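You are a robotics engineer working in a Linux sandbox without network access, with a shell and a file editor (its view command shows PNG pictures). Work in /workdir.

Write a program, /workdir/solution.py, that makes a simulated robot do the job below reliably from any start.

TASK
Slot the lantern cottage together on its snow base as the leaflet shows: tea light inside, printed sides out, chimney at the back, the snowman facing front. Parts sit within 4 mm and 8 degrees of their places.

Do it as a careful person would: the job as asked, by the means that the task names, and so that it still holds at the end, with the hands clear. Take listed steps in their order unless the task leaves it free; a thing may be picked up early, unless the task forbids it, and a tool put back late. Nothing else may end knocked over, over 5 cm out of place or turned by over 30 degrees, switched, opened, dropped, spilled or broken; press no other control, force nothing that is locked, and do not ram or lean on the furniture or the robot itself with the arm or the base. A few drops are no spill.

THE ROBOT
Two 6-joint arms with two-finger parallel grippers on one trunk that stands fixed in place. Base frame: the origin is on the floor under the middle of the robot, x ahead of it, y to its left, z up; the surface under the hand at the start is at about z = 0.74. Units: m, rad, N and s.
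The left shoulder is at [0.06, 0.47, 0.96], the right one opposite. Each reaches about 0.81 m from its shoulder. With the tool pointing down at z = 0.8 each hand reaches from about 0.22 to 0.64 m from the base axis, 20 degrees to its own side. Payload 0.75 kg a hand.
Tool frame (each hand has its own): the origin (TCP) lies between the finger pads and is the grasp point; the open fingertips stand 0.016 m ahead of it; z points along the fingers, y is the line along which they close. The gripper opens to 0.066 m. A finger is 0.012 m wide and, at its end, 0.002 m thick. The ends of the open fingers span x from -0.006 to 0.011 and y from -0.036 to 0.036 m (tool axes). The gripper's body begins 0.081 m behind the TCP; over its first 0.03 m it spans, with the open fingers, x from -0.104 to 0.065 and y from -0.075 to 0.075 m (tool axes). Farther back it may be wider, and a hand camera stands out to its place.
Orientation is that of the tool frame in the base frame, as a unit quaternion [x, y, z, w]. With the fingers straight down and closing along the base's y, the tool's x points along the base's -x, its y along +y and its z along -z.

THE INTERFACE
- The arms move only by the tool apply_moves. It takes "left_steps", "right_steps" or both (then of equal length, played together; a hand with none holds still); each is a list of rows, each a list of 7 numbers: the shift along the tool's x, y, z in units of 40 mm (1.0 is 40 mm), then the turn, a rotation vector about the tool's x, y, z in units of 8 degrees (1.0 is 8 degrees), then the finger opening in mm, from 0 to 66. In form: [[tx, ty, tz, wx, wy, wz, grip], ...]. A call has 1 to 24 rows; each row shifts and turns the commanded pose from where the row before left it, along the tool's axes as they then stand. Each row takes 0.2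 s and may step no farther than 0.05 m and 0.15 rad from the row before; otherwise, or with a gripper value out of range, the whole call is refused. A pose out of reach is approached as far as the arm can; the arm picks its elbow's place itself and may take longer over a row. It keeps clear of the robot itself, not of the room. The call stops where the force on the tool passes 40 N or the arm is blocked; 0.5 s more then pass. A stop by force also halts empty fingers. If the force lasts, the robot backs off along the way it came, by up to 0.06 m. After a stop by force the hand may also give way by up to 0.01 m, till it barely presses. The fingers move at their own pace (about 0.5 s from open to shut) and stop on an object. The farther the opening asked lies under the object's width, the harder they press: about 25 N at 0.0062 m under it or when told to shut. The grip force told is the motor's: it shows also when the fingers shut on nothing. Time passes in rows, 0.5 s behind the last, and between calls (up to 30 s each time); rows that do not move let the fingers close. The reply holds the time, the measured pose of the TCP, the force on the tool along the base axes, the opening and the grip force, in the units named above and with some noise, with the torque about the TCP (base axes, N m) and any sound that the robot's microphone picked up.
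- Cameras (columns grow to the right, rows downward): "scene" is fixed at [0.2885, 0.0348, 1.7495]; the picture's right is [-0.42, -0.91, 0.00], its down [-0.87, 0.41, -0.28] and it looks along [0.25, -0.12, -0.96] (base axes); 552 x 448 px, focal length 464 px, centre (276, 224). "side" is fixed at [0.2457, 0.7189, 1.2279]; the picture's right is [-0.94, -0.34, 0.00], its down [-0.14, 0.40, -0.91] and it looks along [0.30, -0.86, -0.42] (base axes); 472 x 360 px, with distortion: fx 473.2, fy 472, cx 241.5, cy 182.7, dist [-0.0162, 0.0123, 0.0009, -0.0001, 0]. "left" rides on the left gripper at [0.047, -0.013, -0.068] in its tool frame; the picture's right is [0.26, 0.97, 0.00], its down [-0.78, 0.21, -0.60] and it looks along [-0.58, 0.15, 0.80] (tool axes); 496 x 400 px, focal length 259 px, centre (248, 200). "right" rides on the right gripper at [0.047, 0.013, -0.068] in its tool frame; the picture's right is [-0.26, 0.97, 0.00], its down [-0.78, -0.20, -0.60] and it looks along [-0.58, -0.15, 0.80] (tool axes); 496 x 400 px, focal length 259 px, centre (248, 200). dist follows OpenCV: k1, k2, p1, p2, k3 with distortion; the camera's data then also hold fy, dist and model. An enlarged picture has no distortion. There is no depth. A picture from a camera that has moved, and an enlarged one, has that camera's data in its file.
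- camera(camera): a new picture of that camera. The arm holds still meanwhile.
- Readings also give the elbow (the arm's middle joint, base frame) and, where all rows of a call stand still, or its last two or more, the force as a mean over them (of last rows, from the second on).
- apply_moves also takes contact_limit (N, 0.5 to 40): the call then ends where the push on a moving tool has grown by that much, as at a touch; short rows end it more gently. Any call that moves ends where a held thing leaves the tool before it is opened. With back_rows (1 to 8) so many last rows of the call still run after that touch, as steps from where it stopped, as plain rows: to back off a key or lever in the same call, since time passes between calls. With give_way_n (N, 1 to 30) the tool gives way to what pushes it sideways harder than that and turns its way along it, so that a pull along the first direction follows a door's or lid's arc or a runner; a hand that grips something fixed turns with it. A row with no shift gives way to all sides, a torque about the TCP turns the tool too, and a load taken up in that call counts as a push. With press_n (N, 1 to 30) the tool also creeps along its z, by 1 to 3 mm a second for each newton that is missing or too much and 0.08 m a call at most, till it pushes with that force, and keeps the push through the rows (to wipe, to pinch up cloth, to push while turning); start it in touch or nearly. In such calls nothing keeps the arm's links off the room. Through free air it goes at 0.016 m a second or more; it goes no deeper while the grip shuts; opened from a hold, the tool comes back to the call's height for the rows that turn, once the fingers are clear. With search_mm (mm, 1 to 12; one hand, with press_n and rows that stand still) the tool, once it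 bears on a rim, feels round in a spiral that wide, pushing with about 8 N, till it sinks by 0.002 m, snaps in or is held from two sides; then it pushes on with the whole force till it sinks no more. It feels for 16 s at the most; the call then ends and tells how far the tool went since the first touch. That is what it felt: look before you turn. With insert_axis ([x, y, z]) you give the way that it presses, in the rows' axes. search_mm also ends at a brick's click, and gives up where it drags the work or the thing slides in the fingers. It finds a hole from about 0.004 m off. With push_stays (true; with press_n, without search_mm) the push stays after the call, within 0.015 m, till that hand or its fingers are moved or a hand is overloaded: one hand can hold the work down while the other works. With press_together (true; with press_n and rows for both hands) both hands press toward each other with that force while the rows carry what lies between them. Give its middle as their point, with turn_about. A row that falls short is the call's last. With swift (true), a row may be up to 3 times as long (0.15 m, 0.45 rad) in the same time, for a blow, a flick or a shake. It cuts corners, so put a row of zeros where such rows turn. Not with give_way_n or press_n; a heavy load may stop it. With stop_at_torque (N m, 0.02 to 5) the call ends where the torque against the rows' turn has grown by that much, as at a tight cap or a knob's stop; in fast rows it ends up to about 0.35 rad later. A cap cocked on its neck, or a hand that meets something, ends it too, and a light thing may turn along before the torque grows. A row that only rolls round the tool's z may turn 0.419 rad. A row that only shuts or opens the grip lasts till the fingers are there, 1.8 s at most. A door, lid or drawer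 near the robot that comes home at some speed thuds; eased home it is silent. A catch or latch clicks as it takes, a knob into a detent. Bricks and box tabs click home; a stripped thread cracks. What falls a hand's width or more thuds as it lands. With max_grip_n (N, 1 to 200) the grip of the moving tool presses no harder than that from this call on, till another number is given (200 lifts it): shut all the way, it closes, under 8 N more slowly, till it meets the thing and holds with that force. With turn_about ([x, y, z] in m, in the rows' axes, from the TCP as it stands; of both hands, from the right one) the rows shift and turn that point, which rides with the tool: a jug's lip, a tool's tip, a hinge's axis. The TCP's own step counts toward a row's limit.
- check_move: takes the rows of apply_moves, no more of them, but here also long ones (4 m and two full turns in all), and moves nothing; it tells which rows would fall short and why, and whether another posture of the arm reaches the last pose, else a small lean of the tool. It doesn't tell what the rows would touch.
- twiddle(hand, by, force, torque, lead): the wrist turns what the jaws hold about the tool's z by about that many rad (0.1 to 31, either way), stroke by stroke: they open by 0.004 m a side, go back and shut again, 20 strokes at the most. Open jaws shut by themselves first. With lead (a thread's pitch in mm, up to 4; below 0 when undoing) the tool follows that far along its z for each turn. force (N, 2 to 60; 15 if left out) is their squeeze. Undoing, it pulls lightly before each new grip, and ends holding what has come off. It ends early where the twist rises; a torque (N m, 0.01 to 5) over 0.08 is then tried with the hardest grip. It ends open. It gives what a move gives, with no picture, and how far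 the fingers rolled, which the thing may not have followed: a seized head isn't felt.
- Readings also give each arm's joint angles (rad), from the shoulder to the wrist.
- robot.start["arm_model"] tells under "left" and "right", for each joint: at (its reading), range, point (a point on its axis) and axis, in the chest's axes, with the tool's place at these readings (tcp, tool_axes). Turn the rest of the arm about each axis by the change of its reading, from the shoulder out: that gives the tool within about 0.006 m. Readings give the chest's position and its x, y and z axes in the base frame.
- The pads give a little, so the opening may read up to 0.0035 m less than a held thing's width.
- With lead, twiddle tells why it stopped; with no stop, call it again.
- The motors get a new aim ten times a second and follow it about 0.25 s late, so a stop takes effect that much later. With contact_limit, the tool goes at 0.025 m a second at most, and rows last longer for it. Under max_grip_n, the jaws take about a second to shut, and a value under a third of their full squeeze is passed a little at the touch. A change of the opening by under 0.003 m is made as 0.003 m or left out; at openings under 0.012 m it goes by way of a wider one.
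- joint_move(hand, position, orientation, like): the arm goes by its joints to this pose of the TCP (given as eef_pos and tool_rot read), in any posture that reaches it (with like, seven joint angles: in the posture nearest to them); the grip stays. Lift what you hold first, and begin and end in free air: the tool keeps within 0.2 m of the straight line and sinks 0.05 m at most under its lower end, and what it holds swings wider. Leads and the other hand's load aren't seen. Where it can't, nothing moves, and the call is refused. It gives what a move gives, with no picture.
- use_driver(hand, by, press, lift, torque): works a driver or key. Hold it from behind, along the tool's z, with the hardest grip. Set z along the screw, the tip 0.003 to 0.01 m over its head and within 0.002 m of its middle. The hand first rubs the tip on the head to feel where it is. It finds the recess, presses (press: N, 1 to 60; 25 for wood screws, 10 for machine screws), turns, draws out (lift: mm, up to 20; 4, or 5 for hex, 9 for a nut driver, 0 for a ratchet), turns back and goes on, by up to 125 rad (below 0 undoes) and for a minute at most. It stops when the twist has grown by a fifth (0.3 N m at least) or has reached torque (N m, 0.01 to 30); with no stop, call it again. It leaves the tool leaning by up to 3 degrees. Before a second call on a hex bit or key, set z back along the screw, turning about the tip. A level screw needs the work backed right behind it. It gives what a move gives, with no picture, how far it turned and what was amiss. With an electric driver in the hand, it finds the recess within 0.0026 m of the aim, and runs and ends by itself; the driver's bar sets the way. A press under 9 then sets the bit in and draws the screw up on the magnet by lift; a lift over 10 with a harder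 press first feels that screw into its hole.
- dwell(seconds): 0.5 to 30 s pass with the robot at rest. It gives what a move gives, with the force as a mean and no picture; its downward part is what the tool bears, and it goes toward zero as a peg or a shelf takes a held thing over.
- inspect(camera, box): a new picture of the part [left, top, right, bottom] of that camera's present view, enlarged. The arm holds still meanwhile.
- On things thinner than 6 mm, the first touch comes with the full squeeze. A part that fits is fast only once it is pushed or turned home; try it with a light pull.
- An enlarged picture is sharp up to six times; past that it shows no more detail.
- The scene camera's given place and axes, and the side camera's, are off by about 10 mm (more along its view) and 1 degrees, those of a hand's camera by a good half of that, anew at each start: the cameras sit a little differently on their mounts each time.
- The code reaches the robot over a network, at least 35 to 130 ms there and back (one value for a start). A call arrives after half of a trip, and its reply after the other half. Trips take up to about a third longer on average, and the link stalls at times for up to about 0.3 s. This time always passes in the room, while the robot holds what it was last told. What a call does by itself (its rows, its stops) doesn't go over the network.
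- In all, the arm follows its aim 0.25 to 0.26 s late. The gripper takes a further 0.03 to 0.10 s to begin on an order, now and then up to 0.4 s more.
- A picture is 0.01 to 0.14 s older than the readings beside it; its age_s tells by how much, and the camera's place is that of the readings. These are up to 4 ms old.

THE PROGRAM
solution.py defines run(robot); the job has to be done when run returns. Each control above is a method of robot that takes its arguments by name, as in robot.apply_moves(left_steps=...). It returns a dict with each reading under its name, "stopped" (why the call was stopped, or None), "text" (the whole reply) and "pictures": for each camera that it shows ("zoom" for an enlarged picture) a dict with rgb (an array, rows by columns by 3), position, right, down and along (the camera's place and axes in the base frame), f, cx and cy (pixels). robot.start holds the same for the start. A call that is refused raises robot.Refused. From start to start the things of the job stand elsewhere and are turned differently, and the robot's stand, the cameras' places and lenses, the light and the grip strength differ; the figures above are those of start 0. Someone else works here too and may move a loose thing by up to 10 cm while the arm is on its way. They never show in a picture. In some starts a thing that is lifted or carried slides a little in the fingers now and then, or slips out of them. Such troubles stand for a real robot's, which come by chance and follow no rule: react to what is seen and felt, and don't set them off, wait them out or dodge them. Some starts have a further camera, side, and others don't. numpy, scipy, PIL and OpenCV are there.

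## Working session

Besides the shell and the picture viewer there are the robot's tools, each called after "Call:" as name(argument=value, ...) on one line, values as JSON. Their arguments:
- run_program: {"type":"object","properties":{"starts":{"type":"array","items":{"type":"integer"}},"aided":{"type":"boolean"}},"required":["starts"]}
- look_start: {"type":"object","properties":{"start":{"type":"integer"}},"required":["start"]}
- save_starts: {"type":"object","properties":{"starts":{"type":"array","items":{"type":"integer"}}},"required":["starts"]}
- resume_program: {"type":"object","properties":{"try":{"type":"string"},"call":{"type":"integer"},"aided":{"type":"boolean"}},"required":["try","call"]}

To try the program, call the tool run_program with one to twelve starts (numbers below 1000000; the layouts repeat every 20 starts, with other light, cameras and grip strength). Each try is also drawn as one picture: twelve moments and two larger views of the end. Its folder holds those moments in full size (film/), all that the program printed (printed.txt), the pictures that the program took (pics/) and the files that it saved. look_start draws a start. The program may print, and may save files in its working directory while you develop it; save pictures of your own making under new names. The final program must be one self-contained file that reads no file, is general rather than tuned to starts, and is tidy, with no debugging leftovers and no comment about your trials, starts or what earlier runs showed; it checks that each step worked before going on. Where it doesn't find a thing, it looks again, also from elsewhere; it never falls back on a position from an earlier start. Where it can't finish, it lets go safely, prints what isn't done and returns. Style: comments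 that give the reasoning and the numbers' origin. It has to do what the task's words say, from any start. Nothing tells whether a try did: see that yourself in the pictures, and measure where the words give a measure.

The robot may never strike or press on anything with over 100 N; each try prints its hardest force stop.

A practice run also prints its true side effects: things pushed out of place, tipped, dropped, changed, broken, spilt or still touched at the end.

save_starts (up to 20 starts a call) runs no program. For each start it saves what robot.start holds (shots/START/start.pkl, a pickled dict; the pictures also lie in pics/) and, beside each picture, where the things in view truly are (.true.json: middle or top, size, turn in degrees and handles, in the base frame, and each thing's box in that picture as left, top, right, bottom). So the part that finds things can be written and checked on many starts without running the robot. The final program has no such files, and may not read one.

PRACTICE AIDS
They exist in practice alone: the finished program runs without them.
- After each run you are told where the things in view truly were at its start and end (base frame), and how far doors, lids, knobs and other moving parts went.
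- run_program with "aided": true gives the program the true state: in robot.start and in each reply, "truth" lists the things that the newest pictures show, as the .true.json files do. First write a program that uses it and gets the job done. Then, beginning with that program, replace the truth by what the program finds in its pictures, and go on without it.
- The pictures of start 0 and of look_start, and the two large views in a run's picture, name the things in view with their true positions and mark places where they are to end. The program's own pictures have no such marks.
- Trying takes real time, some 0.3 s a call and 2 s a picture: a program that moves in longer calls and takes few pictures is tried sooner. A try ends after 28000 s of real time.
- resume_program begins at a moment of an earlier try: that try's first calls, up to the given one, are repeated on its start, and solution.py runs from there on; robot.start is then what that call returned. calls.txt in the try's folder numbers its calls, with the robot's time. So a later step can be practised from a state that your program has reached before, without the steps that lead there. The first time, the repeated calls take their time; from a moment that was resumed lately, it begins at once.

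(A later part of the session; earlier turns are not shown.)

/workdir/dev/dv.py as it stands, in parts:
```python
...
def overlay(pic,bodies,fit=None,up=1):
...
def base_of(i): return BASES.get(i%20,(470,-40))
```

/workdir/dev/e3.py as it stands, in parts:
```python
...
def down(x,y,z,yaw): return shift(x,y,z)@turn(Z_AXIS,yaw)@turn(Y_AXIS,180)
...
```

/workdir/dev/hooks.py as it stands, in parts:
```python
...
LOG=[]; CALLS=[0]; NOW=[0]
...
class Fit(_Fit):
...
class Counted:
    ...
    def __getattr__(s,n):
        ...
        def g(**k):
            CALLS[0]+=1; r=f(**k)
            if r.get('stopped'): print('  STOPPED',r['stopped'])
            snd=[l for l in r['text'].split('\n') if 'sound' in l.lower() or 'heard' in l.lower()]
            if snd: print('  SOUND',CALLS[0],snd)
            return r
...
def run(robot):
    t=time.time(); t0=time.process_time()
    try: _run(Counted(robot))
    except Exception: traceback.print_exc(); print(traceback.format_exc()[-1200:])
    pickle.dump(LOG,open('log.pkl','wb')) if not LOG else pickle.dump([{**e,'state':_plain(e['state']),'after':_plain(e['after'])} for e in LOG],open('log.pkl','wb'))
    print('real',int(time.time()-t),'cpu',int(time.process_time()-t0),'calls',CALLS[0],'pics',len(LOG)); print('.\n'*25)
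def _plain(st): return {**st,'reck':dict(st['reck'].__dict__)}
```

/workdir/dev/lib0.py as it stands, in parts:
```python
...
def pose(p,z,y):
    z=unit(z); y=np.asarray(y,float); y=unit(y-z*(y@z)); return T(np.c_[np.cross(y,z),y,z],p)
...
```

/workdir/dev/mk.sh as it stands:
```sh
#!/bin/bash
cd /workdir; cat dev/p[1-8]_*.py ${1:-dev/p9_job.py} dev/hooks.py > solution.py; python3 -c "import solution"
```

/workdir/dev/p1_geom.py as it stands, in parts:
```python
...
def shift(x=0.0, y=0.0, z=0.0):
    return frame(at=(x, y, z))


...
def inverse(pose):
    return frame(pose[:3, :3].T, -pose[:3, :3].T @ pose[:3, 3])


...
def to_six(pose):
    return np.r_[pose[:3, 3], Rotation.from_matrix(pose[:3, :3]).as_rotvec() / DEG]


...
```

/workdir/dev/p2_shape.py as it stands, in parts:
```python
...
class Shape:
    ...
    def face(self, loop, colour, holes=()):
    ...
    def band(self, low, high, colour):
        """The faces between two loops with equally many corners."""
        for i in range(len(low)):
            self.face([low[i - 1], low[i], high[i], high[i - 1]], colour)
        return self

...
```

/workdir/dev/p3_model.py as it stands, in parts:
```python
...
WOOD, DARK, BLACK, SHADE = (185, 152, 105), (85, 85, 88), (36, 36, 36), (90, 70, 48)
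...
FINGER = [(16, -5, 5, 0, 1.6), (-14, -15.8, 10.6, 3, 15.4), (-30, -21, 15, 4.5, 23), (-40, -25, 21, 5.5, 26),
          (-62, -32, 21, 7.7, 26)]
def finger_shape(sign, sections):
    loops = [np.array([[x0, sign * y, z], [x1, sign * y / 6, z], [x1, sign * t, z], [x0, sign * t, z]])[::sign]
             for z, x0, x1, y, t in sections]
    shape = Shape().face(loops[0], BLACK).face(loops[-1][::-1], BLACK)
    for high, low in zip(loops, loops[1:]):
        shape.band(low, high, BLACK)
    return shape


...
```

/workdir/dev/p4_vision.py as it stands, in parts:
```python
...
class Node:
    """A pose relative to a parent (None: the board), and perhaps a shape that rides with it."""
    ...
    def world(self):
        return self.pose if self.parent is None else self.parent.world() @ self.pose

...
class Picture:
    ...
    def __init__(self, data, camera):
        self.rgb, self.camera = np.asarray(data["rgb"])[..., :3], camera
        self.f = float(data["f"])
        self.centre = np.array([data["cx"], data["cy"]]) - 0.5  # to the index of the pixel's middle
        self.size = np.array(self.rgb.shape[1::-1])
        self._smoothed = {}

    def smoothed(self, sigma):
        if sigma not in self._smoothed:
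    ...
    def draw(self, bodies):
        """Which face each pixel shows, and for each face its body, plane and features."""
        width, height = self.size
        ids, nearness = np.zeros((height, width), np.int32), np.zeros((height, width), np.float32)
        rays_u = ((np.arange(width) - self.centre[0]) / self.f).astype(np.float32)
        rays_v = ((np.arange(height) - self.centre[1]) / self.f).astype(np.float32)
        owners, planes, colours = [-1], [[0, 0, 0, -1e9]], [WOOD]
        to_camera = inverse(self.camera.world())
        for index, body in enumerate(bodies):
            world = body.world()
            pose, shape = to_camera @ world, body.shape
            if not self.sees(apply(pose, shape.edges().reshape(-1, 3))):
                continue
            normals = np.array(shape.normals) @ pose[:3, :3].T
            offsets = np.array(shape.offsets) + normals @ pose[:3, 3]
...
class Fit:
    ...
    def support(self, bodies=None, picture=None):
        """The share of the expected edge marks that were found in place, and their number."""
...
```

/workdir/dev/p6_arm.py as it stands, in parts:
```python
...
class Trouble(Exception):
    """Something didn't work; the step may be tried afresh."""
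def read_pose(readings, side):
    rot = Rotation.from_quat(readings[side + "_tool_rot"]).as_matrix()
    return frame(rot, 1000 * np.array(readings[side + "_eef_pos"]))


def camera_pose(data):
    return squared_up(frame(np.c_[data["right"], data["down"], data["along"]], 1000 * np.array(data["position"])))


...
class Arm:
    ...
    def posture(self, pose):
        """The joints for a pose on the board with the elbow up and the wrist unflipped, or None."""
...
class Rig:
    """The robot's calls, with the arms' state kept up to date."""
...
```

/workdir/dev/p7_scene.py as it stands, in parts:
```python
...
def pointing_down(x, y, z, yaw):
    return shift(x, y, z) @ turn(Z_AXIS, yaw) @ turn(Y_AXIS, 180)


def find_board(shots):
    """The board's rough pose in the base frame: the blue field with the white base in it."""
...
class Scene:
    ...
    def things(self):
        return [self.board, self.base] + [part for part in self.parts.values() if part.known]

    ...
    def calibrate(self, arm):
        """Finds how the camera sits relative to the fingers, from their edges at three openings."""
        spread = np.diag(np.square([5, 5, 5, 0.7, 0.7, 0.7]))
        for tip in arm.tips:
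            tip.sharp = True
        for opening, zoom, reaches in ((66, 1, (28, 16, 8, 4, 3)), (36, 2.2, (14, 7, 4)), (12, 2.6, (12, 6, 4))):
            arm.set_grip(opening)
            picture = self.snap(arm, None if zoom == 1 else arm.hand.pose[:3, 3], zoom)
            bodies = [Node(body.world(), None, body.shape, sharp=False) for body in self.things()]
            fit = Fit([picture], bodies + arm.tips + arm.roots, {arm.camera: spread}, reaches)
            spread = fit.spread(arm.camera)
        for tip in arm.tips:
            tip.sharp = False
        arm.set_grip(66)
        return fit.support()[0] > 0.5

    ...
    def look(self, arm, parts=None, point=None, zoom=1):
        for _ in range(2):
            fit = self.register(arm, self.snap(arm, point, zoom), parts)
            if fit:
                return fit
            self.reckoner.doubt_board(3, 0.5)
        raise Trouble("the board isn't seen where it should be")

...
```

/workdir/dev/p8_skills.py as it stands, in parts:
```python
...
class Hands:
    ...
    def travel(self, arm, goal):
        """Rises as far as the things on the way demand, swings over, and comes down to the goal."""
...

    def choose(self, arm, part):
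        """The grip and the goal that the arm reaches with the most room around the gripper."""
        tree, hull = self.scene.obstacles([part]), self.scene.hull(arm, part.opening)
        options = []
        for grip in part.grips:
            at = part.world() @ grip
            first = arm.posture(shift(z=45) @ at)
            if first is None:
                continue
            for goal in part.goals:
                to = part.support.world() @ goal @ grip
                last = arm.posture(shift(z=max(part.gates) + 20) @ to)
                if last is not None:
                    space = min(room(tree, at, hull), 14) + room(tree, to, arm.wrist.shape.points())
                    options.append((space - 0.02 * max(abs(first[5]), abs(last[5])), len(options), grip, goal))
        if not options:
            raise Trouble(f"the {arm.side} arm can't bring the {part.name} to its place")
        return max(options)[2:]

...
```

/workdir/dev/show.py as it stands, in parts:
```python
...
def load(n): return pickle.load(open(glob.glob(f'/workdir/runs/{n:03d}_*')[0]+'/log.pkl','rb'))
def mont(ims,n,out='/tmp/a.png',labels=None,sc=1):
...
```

View /tmp/a.png

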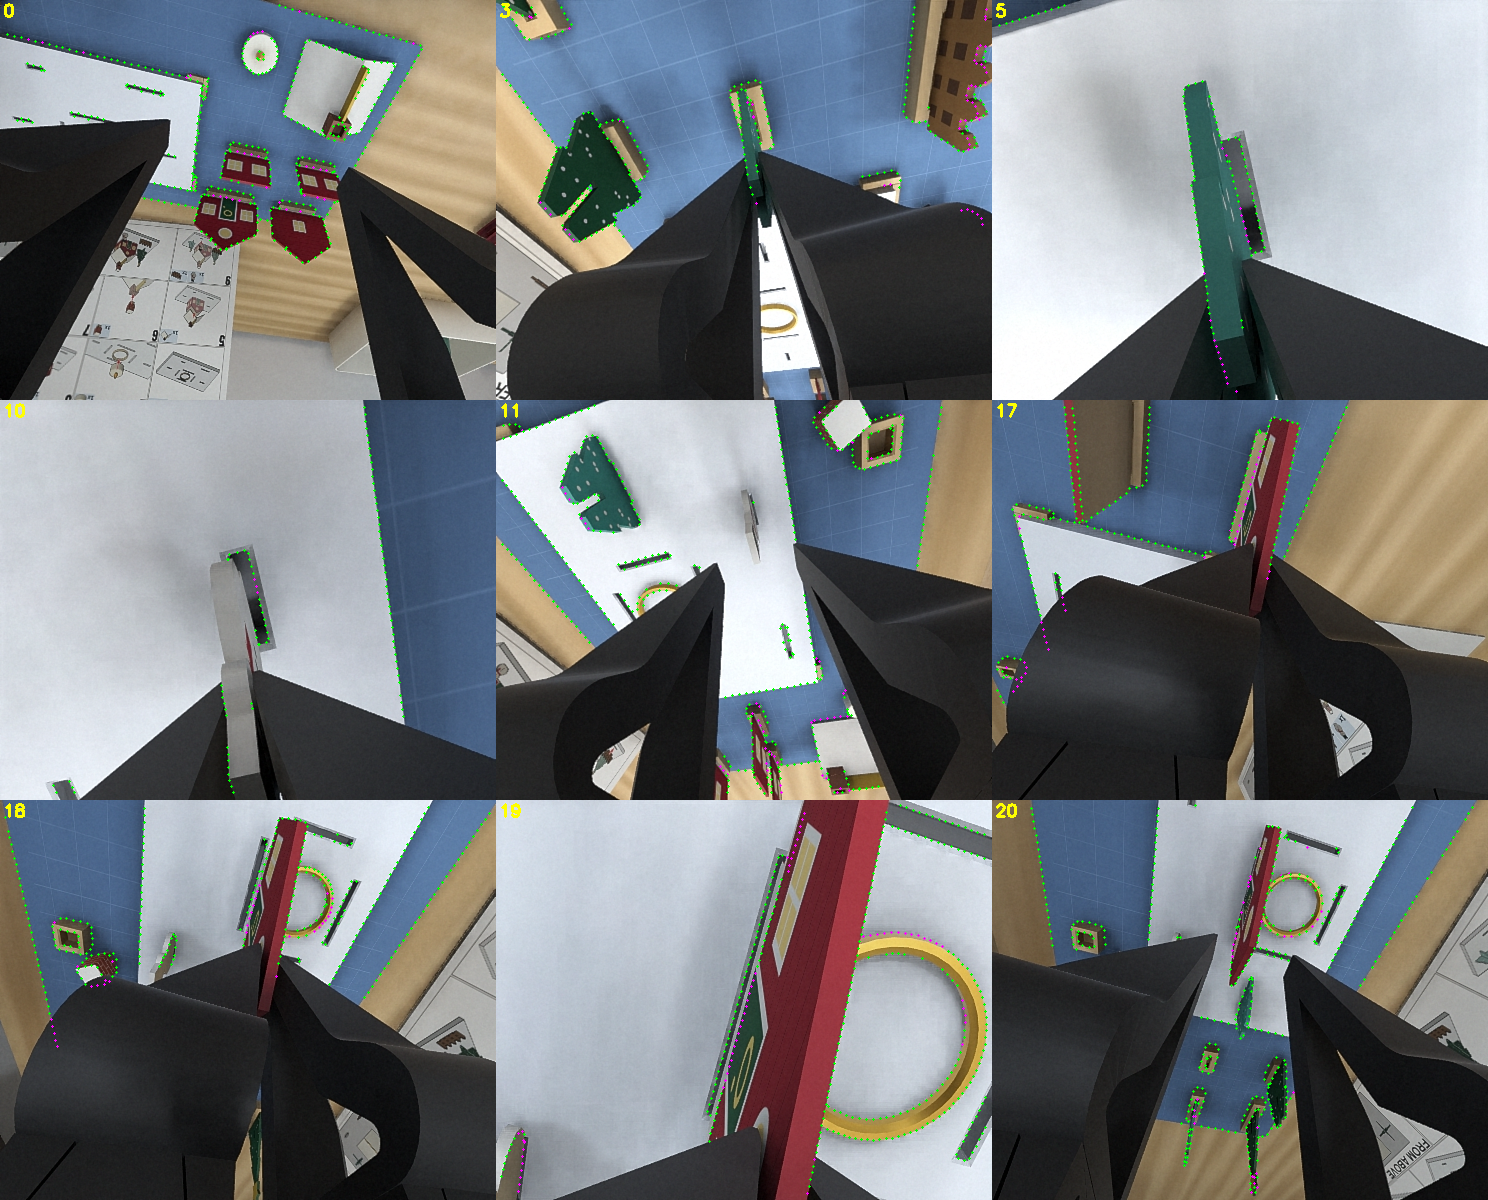

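```bash
cd /workdir && cat dev/show.py && cat > /tmp/t1.py <<'E'
exec(open('/workdir/dev/dv.py').read())
import json
from PIL import Image
def ld(f):
    d=json.load(open(f+'.json')); d['rgb']=np.array(Image.open(f+'.png').convert('RGB')); return d
R='runs/020_start1/pics/'
st=pickle.load(open('shots/1/start.pkl','rb'))
ims=[]
for side,fs in(('left',['005_left','007_zoom','009_zoom']),('right',['014_right','016_zoom','018_zoom'])):
    hand=Node(); cam=Node(inverse(read_pose(st,side))@camera_pose(st['pictures'][side]),hand); c0=cam.pose.copy()
    tips=[Node(parent=hand,shape=finger_shape(s,FINGER[:2])) for s in(1,-1)]
    roots=[Node(parent=t,shape=finger_shape(s,FINGER[1:]),sharp=False) for s,t in zip((1,-1),tips)]
    spread = np.diag(np.square([5, 5, 5, 0.7, 0.7, 0.7]))
    for f,(op,reaches) in zip(fs,((66,(28,16,8,4,3)),(36,(14,7,4)),(11.9,(12,6,4)))):
        for s,t in zip((1,-1),tips): t.pose=shift(y=s*op/2)
        pic=Picture(ld(R+f),cam); fit=Fit([pic],tips+roots,{cam:spread},reaches); spread=fit.spread(cam)
        print(f,fit.support(),to_six(inverse(c0)@cam.pose),cam.pose[:3,3],np.sqrt(np.diag(spread))); ims.append(overlay(pic,None,fit))
mont(ims,3)
E
python3 /tmp/t1.py
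```

```text
import sys,glob,pickle,numpy as np,cv2
def load(n): return pickle.load(open(glob.glob(f'/workdir/runs/{n:03d}_*')[0]+'/log.pkl','rb'))
def mont(ims,n,out='/tmp/a.png',labels=None,sc=1):
    h=max(i.shape[0] for i in ims); w=max(i.shape[1] for i in ims)
    M=np.zeros((h*((len(ims)+n-1)//n),w*n,3),np.uint8)
    for i,im in enumerate(ims):
        im=np.ascontiguousarray(im).copy()
        if labels is not None: cv2.putText(im,str(labels[i]),(3,16),0,0.55,(255,255,0),2)
        M[i//n*h:i//n*h+im.shape[0],i%n*w:i%n*w+im.shape[1]]=im
    if sc!=1: M=cv2.resize(M,None,fx=sc,fy=sc,interpolation=cv2.INTER_AREA)
    cv2.imwrite(out,M[...,::-1])
if __name__=='__main__':
    L=load(int(sys.argv[1])); idx=list(eval(sys.argv[2])); idx=[i for i in idx if i<len(L)]
    mont([L[i]['pic']['rgb'] for i in idx],int(sys.argv[3]),labels=idx,sc=float(sys.argv[4]) if len(sys.argv)>4 else 1)
    print(len(L))
005_left (0.9666666666666667, 29) [-4.66  6.1   2.07  0.09  0.01 -0.56] [ 41.46 -15.39 -69.86] [1.19 0.82 1.35 0.45 0.65 0.24]
007_zoom (0.6792452830188679, 36) [-4.57  6.2   1.94  0.13 -0.04 -0.59] [ 41.48 -15.31 -70.03] [0.88 0.47 0.89 0.27 0.53 0.18]
009_zoom (0.43661971830985913, 31) [-4.57  6.17  2.1   0.14 -0.04 -0.6 ] [ 41.41 -15.29 -69.88] [0.51 0.32 0.71 0.2  0.34 0.14]
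014_right (0.9375, 30) [-4.99  2.54  0.44  0.14 -0.2   0.04] [ 46.35   7.67 -68.18] [1.29 0.9  1.64 0.46 0.66 0.29]
016_zoom (0.8181818181818182, 45) [-5.16  2.86 -0.23  0.2  -0.19  0.02] [ 46.54   7.54 -68.91] [0.81 0.47 0.82 0.24 0.49 0.15]
018_zoom (0.7432432432432432, 55) [-5.38  2.81 -0.23  0.17 -0.08  0.02] [ 46.63   7.34 -68.88] [0.39 0.25 0.58 0.16 0.27 0.11]
```

View /tmp/a.png

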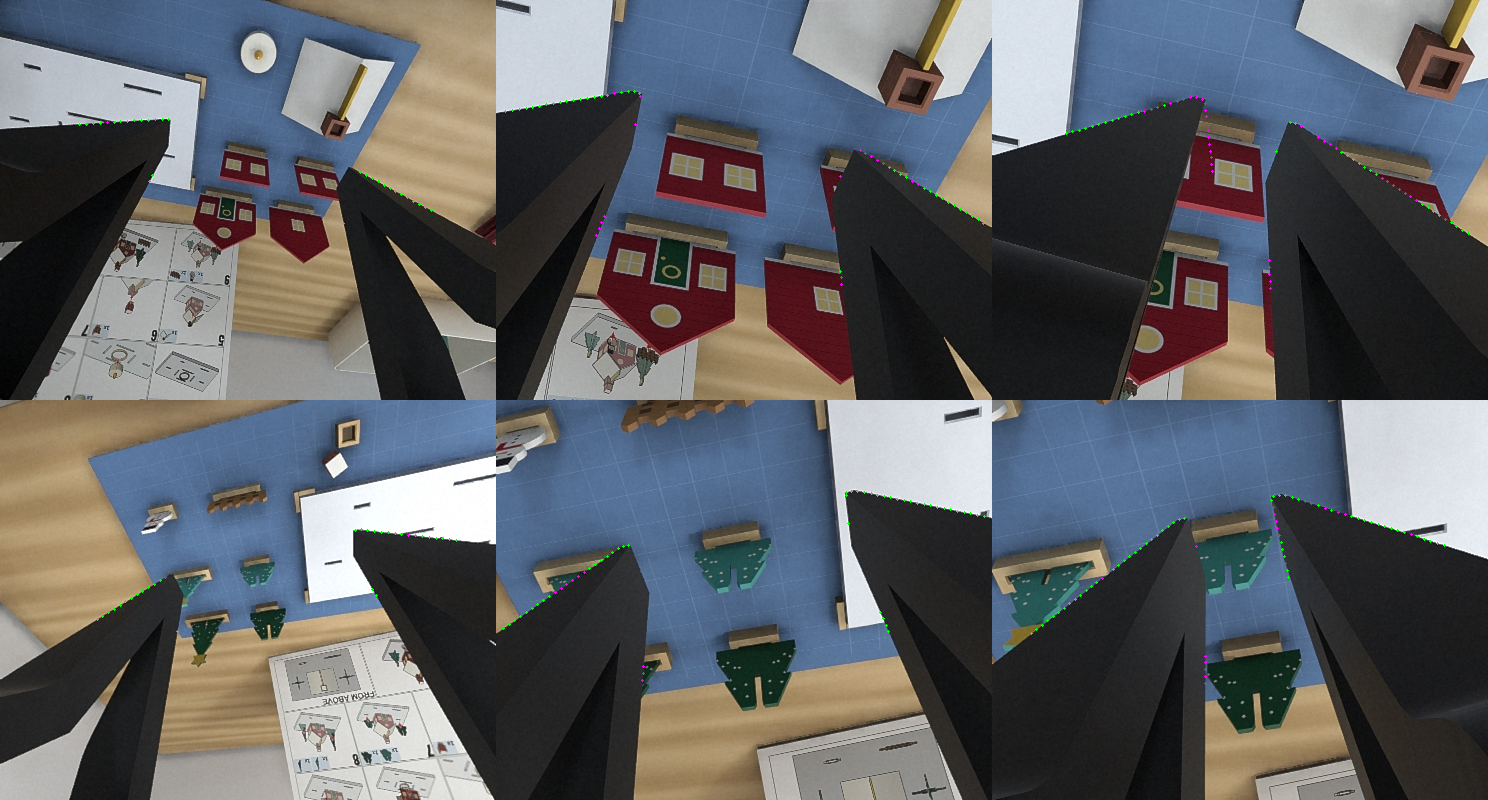

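```bash
cd /workdir && python3 - <<'E'
def sub(f,a,b):
    s=open(f).read(); assert s.count(a)==1,(f,a,s.count(a)); open(f,'w').write(s.replace(a,b))
sub('dev/p3_model.py','''    for high, low in zip(loops, loops[1:]):
        shape.band(low, high, BLACK)
    return shape''','''    for high, low in zip(loops, loops[1:]):
        for i in range(4):  # its sides are twisted, so each is made of two triangles
            shape.face([low[i - 1], low[i], high[i]], BLACK).face([low[i - 1], high[i], high[i - 1]], BLACK)
    return shape''')
sub('dev/p4_vision.py','''        self._smoothed = {}

''','''        self.backdrop = WOOD  # what shows where no model does
        self._smoothed = {}

    def without_colours(self):
        """Each pixel's strongest channel: black things then stand out alike from all others."""
        self.rgb, self.backdrop = np.repeat(self.rgb.max(-1, keepdims=True), 3, -1), (130, 130, 130)
        return self

''')
sub('dev/p4_vision.py','[[0, 0, 0, -1e9]], [WOOD]','[[0, 0, 0, -1e9]], [self.backdrop]')
sub('dev/p7_scene.py','''            bodies = [Node(body.world(), None, body.shape, sharp=False) for body in self.things()]
            fit = Fit([picture], bodies + arm.tips + arm.roots, {arm.camera: spread}, reaches)
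            spread = fit.spread(arm.camera)
''','''            fit = Fit([picture.without_colours()], arm.tips + arm.roots, {arm.camera: spread}, reaches)
            spread, share = fit.spread(arm.camera), fit.support()[0]
''')
sub('dev/p7_scene.py','return fit.support()[0] > 0.5','return share > 0.5')
E
sed -i 's/pic=Picture(ld(R+f),cam);/pic=Picture(ld(R+f),cam).without_colours();/' /tmp/t1.py; python3 /tmp/t1.py; python3 - <<'E'
import pickle,numpy as np
st=pickle.load(open('/workdir/shots/1/start.pkl','rb'))
print(np.degrees(st['arm_model']['left']['range']).round(), st['arm_model']['left']['axis'],st['arm_model']['left']['point'])
E
```

```text
005_left (0.9571428571428572, 67) [-4.64  6.07  2.16  0.09 -0.07 -0.7 ] [ 41.44 -15.37 -69.77] [0.92 0.6  0.37 0.41 0.52 0.15]
007_zoom (0.9649122807017544, 110) [-4.39  6.39  1.8   0.23 -0.22 -0.75] [ 41.46 -15.11 -70.24] [0.42 0.28 0.2  0.19 0.25 0.08]
009_zoom (0.8666666666666667, 91) [-4.34  6.32  1.81  0.2  -0.23 -0.75] [ 41.52 -15.08 -70.21] [0.27 0.18 0.17 0.12 0.17 0.06]
014_right (0.9864864864864865, 73) [-5.15  2.52  0.11  0.01 -0.15 -0.05] [ 46.6    7.56 -68.44] [0.96 0.6  0.35 0.4  0.54 0.14]
016_zoom (0.9411764705882353, 112) [-5.24  2.86 -0.15  0.19 -0.13 -0.05] [ 46.51   7.46 -68.85] [0.43 0.3  0.18 0.2  0.25 0.07]
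018_zoom (0.956140350877193, 109) [-5.45  2.83 -0.13  0.19 -0.01 -0.04] [ 46.58   7.25 -68.82] [0.19 0.18 0.16 0.12 0.12 0.06]
[[-175.  175.]
 [-104.   70.]
 [   0.    0.]
 [   2.  178.]
 [-175.  175.]
 [-105.  126.]
 [-175.  175.]] [[0.0, 0.0, -1.0], [0.7984, 0.6021, 0.0], [0.0, 0.0, 0.0], [0.7984, 0.6021, 0.0], [-0.6005, 0.7963, -0.0727], [0.7985, 0.602, -0.0014], [0.0106, -0.0117, 0.9999]] [[0.06, 0.47, -0.048], [0.06, 0.47, 0.0], [0.06, 0.47, 0.0], [0.1601, 0.3373, 0.2567], [0.2802, 0.178, 0.2713], [0.3403, 0.0984, 0.2785], [0.3392, 0.0996, 0.1738]]
```

View /tmp/a.png

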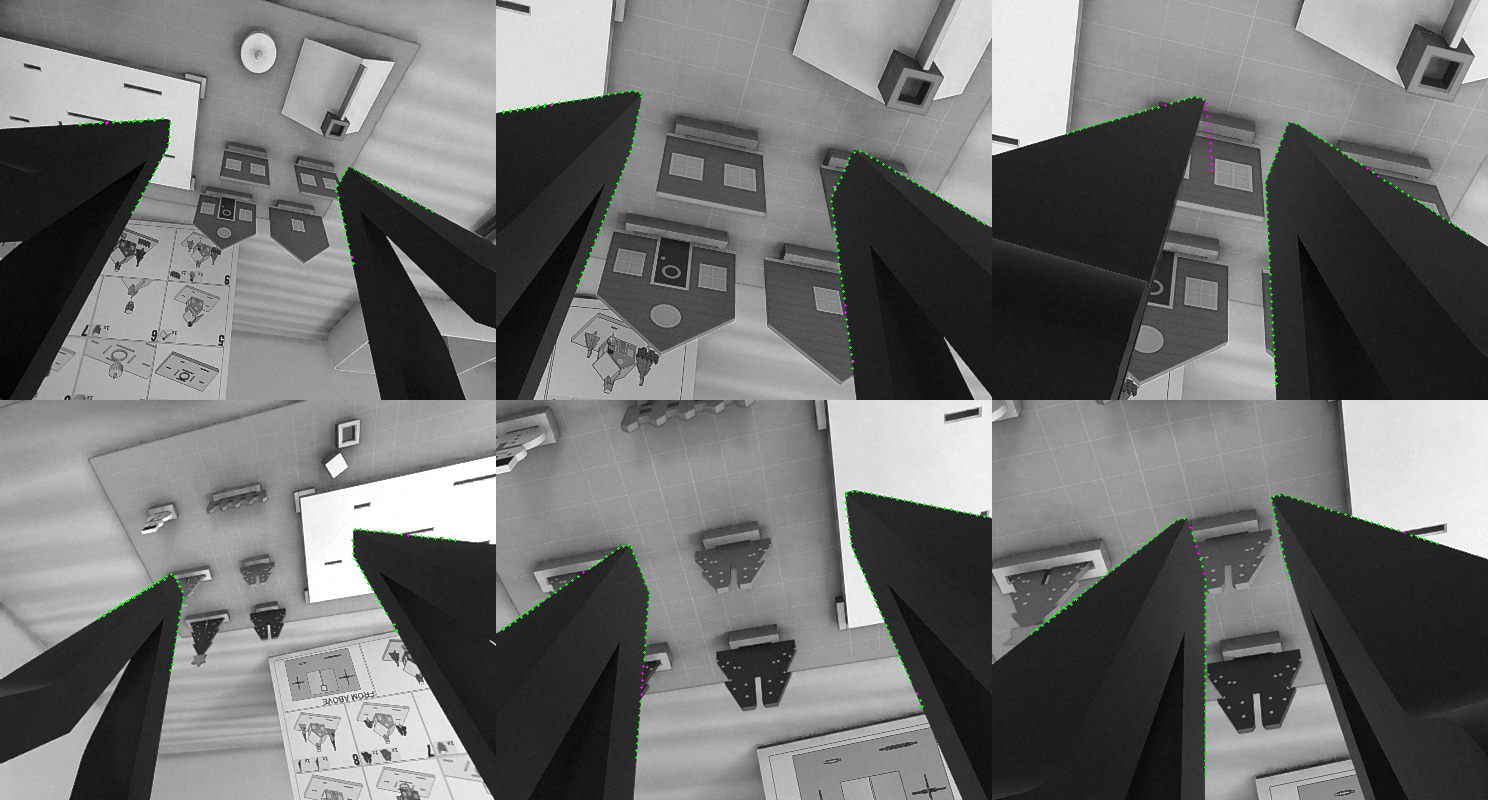

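```bash
cd /workdir && python3 - <<'E'
import json,glob
exec(open('dev/dv.py').read())
for i in range(20):
    T={}
    for f in glob.glob(f'shots/{i}/pics/*.true.json'):
        for t in json.load(open(f))['things']: T[t['name']]=t
    b=base_of(i); o=[]
    for n in('battery tea light','snowy roof','chimney'):
        t=T.get(n)
        o.append('-' if not t else f"({t['centre'][0]*1000-b[0]:.0f},{t['centre'][1]*1000-b[1]:.0f},{t['centre'][2]*1000-750:.0f}) y{t['yaw']:.0f} t{t['tilt']}")
    print(i,b,' | '.join(o))
def sub(f,a,b):
    s=open(f).read(); assert s.count(a)==1,(f,a,s.count(a)); open(f,'w').write(s.replace(a,b))
sub('dev/p8_skills.py','''    def choose(self''','''    def vantage(self, arm, point, height):
        """A pose from which the camera sees a point clear of the fingers: 15 degrees off straight down."""
        for lower in (0, 30, 60):
            for yaw in (0, 30, -30, 60, -60, 90, -90):
                pose = pointing_down(*point[:2], height - lower, yaw) @ shift(0.28 * (height - lower + 68) - 47)
                if arm.posture(pose) is not None:
                    return pose
        raise Trouble(f"the {arm.side} camera can't be brought there")

    def choose(self''')
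sub('dev/hooks.py','''CALLS[0]+=1; r=f(**k)
''','''CALLS[0]+=1; t=time.time(); r=f(**k); TIMES[n]=TIMES.get(n,0)+time.time()-t; NOW[0]=r.get('t',NOW[0])
''')
sub('dev/hooks.py','LOG=[];','TIMES={}; LOG=[];')
sub('dev/hooks.py',"'pics',len(LOG));","'pics',len(LOG),{k:int(v) for k,v in TIMES.items()},'sim',NOW[0]);")
E
cat > dev/e5.py <<'E'
def run(robot):
    board=find_board(robot.start['pictures'].values()); print(to_six(board))
    rig=Rig(robot,board); scene=Scene(rig); hands=Hands(scene); P=scene.parts
    for arm,s in((rig.left,1),(rig.right,-1)):
        hands.travel(arm,hands.vantage(arm,(-125,s*170),250))
        scene.calibrate(arm); scene.look(arm); print('board',to_six(rig.reckoner.board))
    scene.look(rig.right,None,np.array([-140,-70,0]),2.5)
E
bash dev/mk.sh dev/e5.py
```

```text
0 (570, -40) (-120,167,17) y114 t0 | (-129,257,25) y172 t6 | (-125,-70,18) y-90 t0
1 (420, -40) (-118,177,17) y-130 t0 | (-100,270,30) y-90 t0 | (-103,-86,14) y28 t0
2 (470, -90) (-105,165,17) y90 t0 | (-100,270,30) y-90 t0 | (-180,-60,4) y92 t180
3 (520, -40) (-107,180,17) y-139 t0 | (-171,274,28) y99 t11 | (-125,-70,18) y-90 t0
4 (470, -40) (-105,165,17) y90 t0 | (-148,267,25) y-30 t6 | (-125,-70,18) y-90 t0
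5 (470, -40) (-105,165,17) y90 t0 | (-109,266,30) y-112 t0 | (-125,-70,18) y-90 t0
6 (470, -40) (-105,165,17) y90 t0 | (-70,277,30) y-105 t0 | (-125,-70,18) y-90 t0
7 (520, -140) (-105,165,17) y90 t0 | (-167,260,25) y2 t6 | (-125,-70,18) y-90 t0
8 (470, -40) (-87,162,17) y-103 t0 | (-100,270,30) y-90 t0 | (-125,-70,18) y-90 t0
9 (470, -40) (-78,169,17) y154 t0 | (-100,270,30) y-90 t0 | (-127,-97,14) y144 t0
10 (470, -140) (-105,165,17) y90 t0 | (-148,268,30) y-131 t0 | (-125,-70,18) y-90 t0
11 (470, -40) (-105,165,17) y90 t0 | (-100,270,30) y-90 t0 | (-134,-108,8) y-176 t90
12 (470, -40) (-105,165,17) y90 t0 | (-145,274,25) y-156 t6 | (-125,-70,18) y-90 t0
13 (520, -40) (-105,165,17) y90 t0 | (-100,270,30) y-90 t0 | (-125,-70,18) y-90 t0
14 (470, -90) (-97,176,17) y-86 t0 | (-154,277,25) y160 t6 | (-125,-70,18) y-90 t0
15 (520, -90) (-105,165,17) y90 t0 | (-138,276,25) y-172 t6 | (-125,-70,18) y-90 t0
16 (470, -90) (-105,165,17) y90 t0 | (-153,56,30) y73 t0 | (-125,-70,18) y-90 t0
17 (570, -40) (-105,165,17) y90 t0 | (-153,264,25) y-4 t6 | (-125,-70,18) y-90 t0
18 (520, -40) (-111,171,17) y-119 t0 | (-100,270,30) y-90 t0 | (-172,-86,2) y-14 t108
19 (420, -90) (-105,165,17) y90 t0 | (-68,281,30) y107 t0 | (-125,-70,18) y-90 t0
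```

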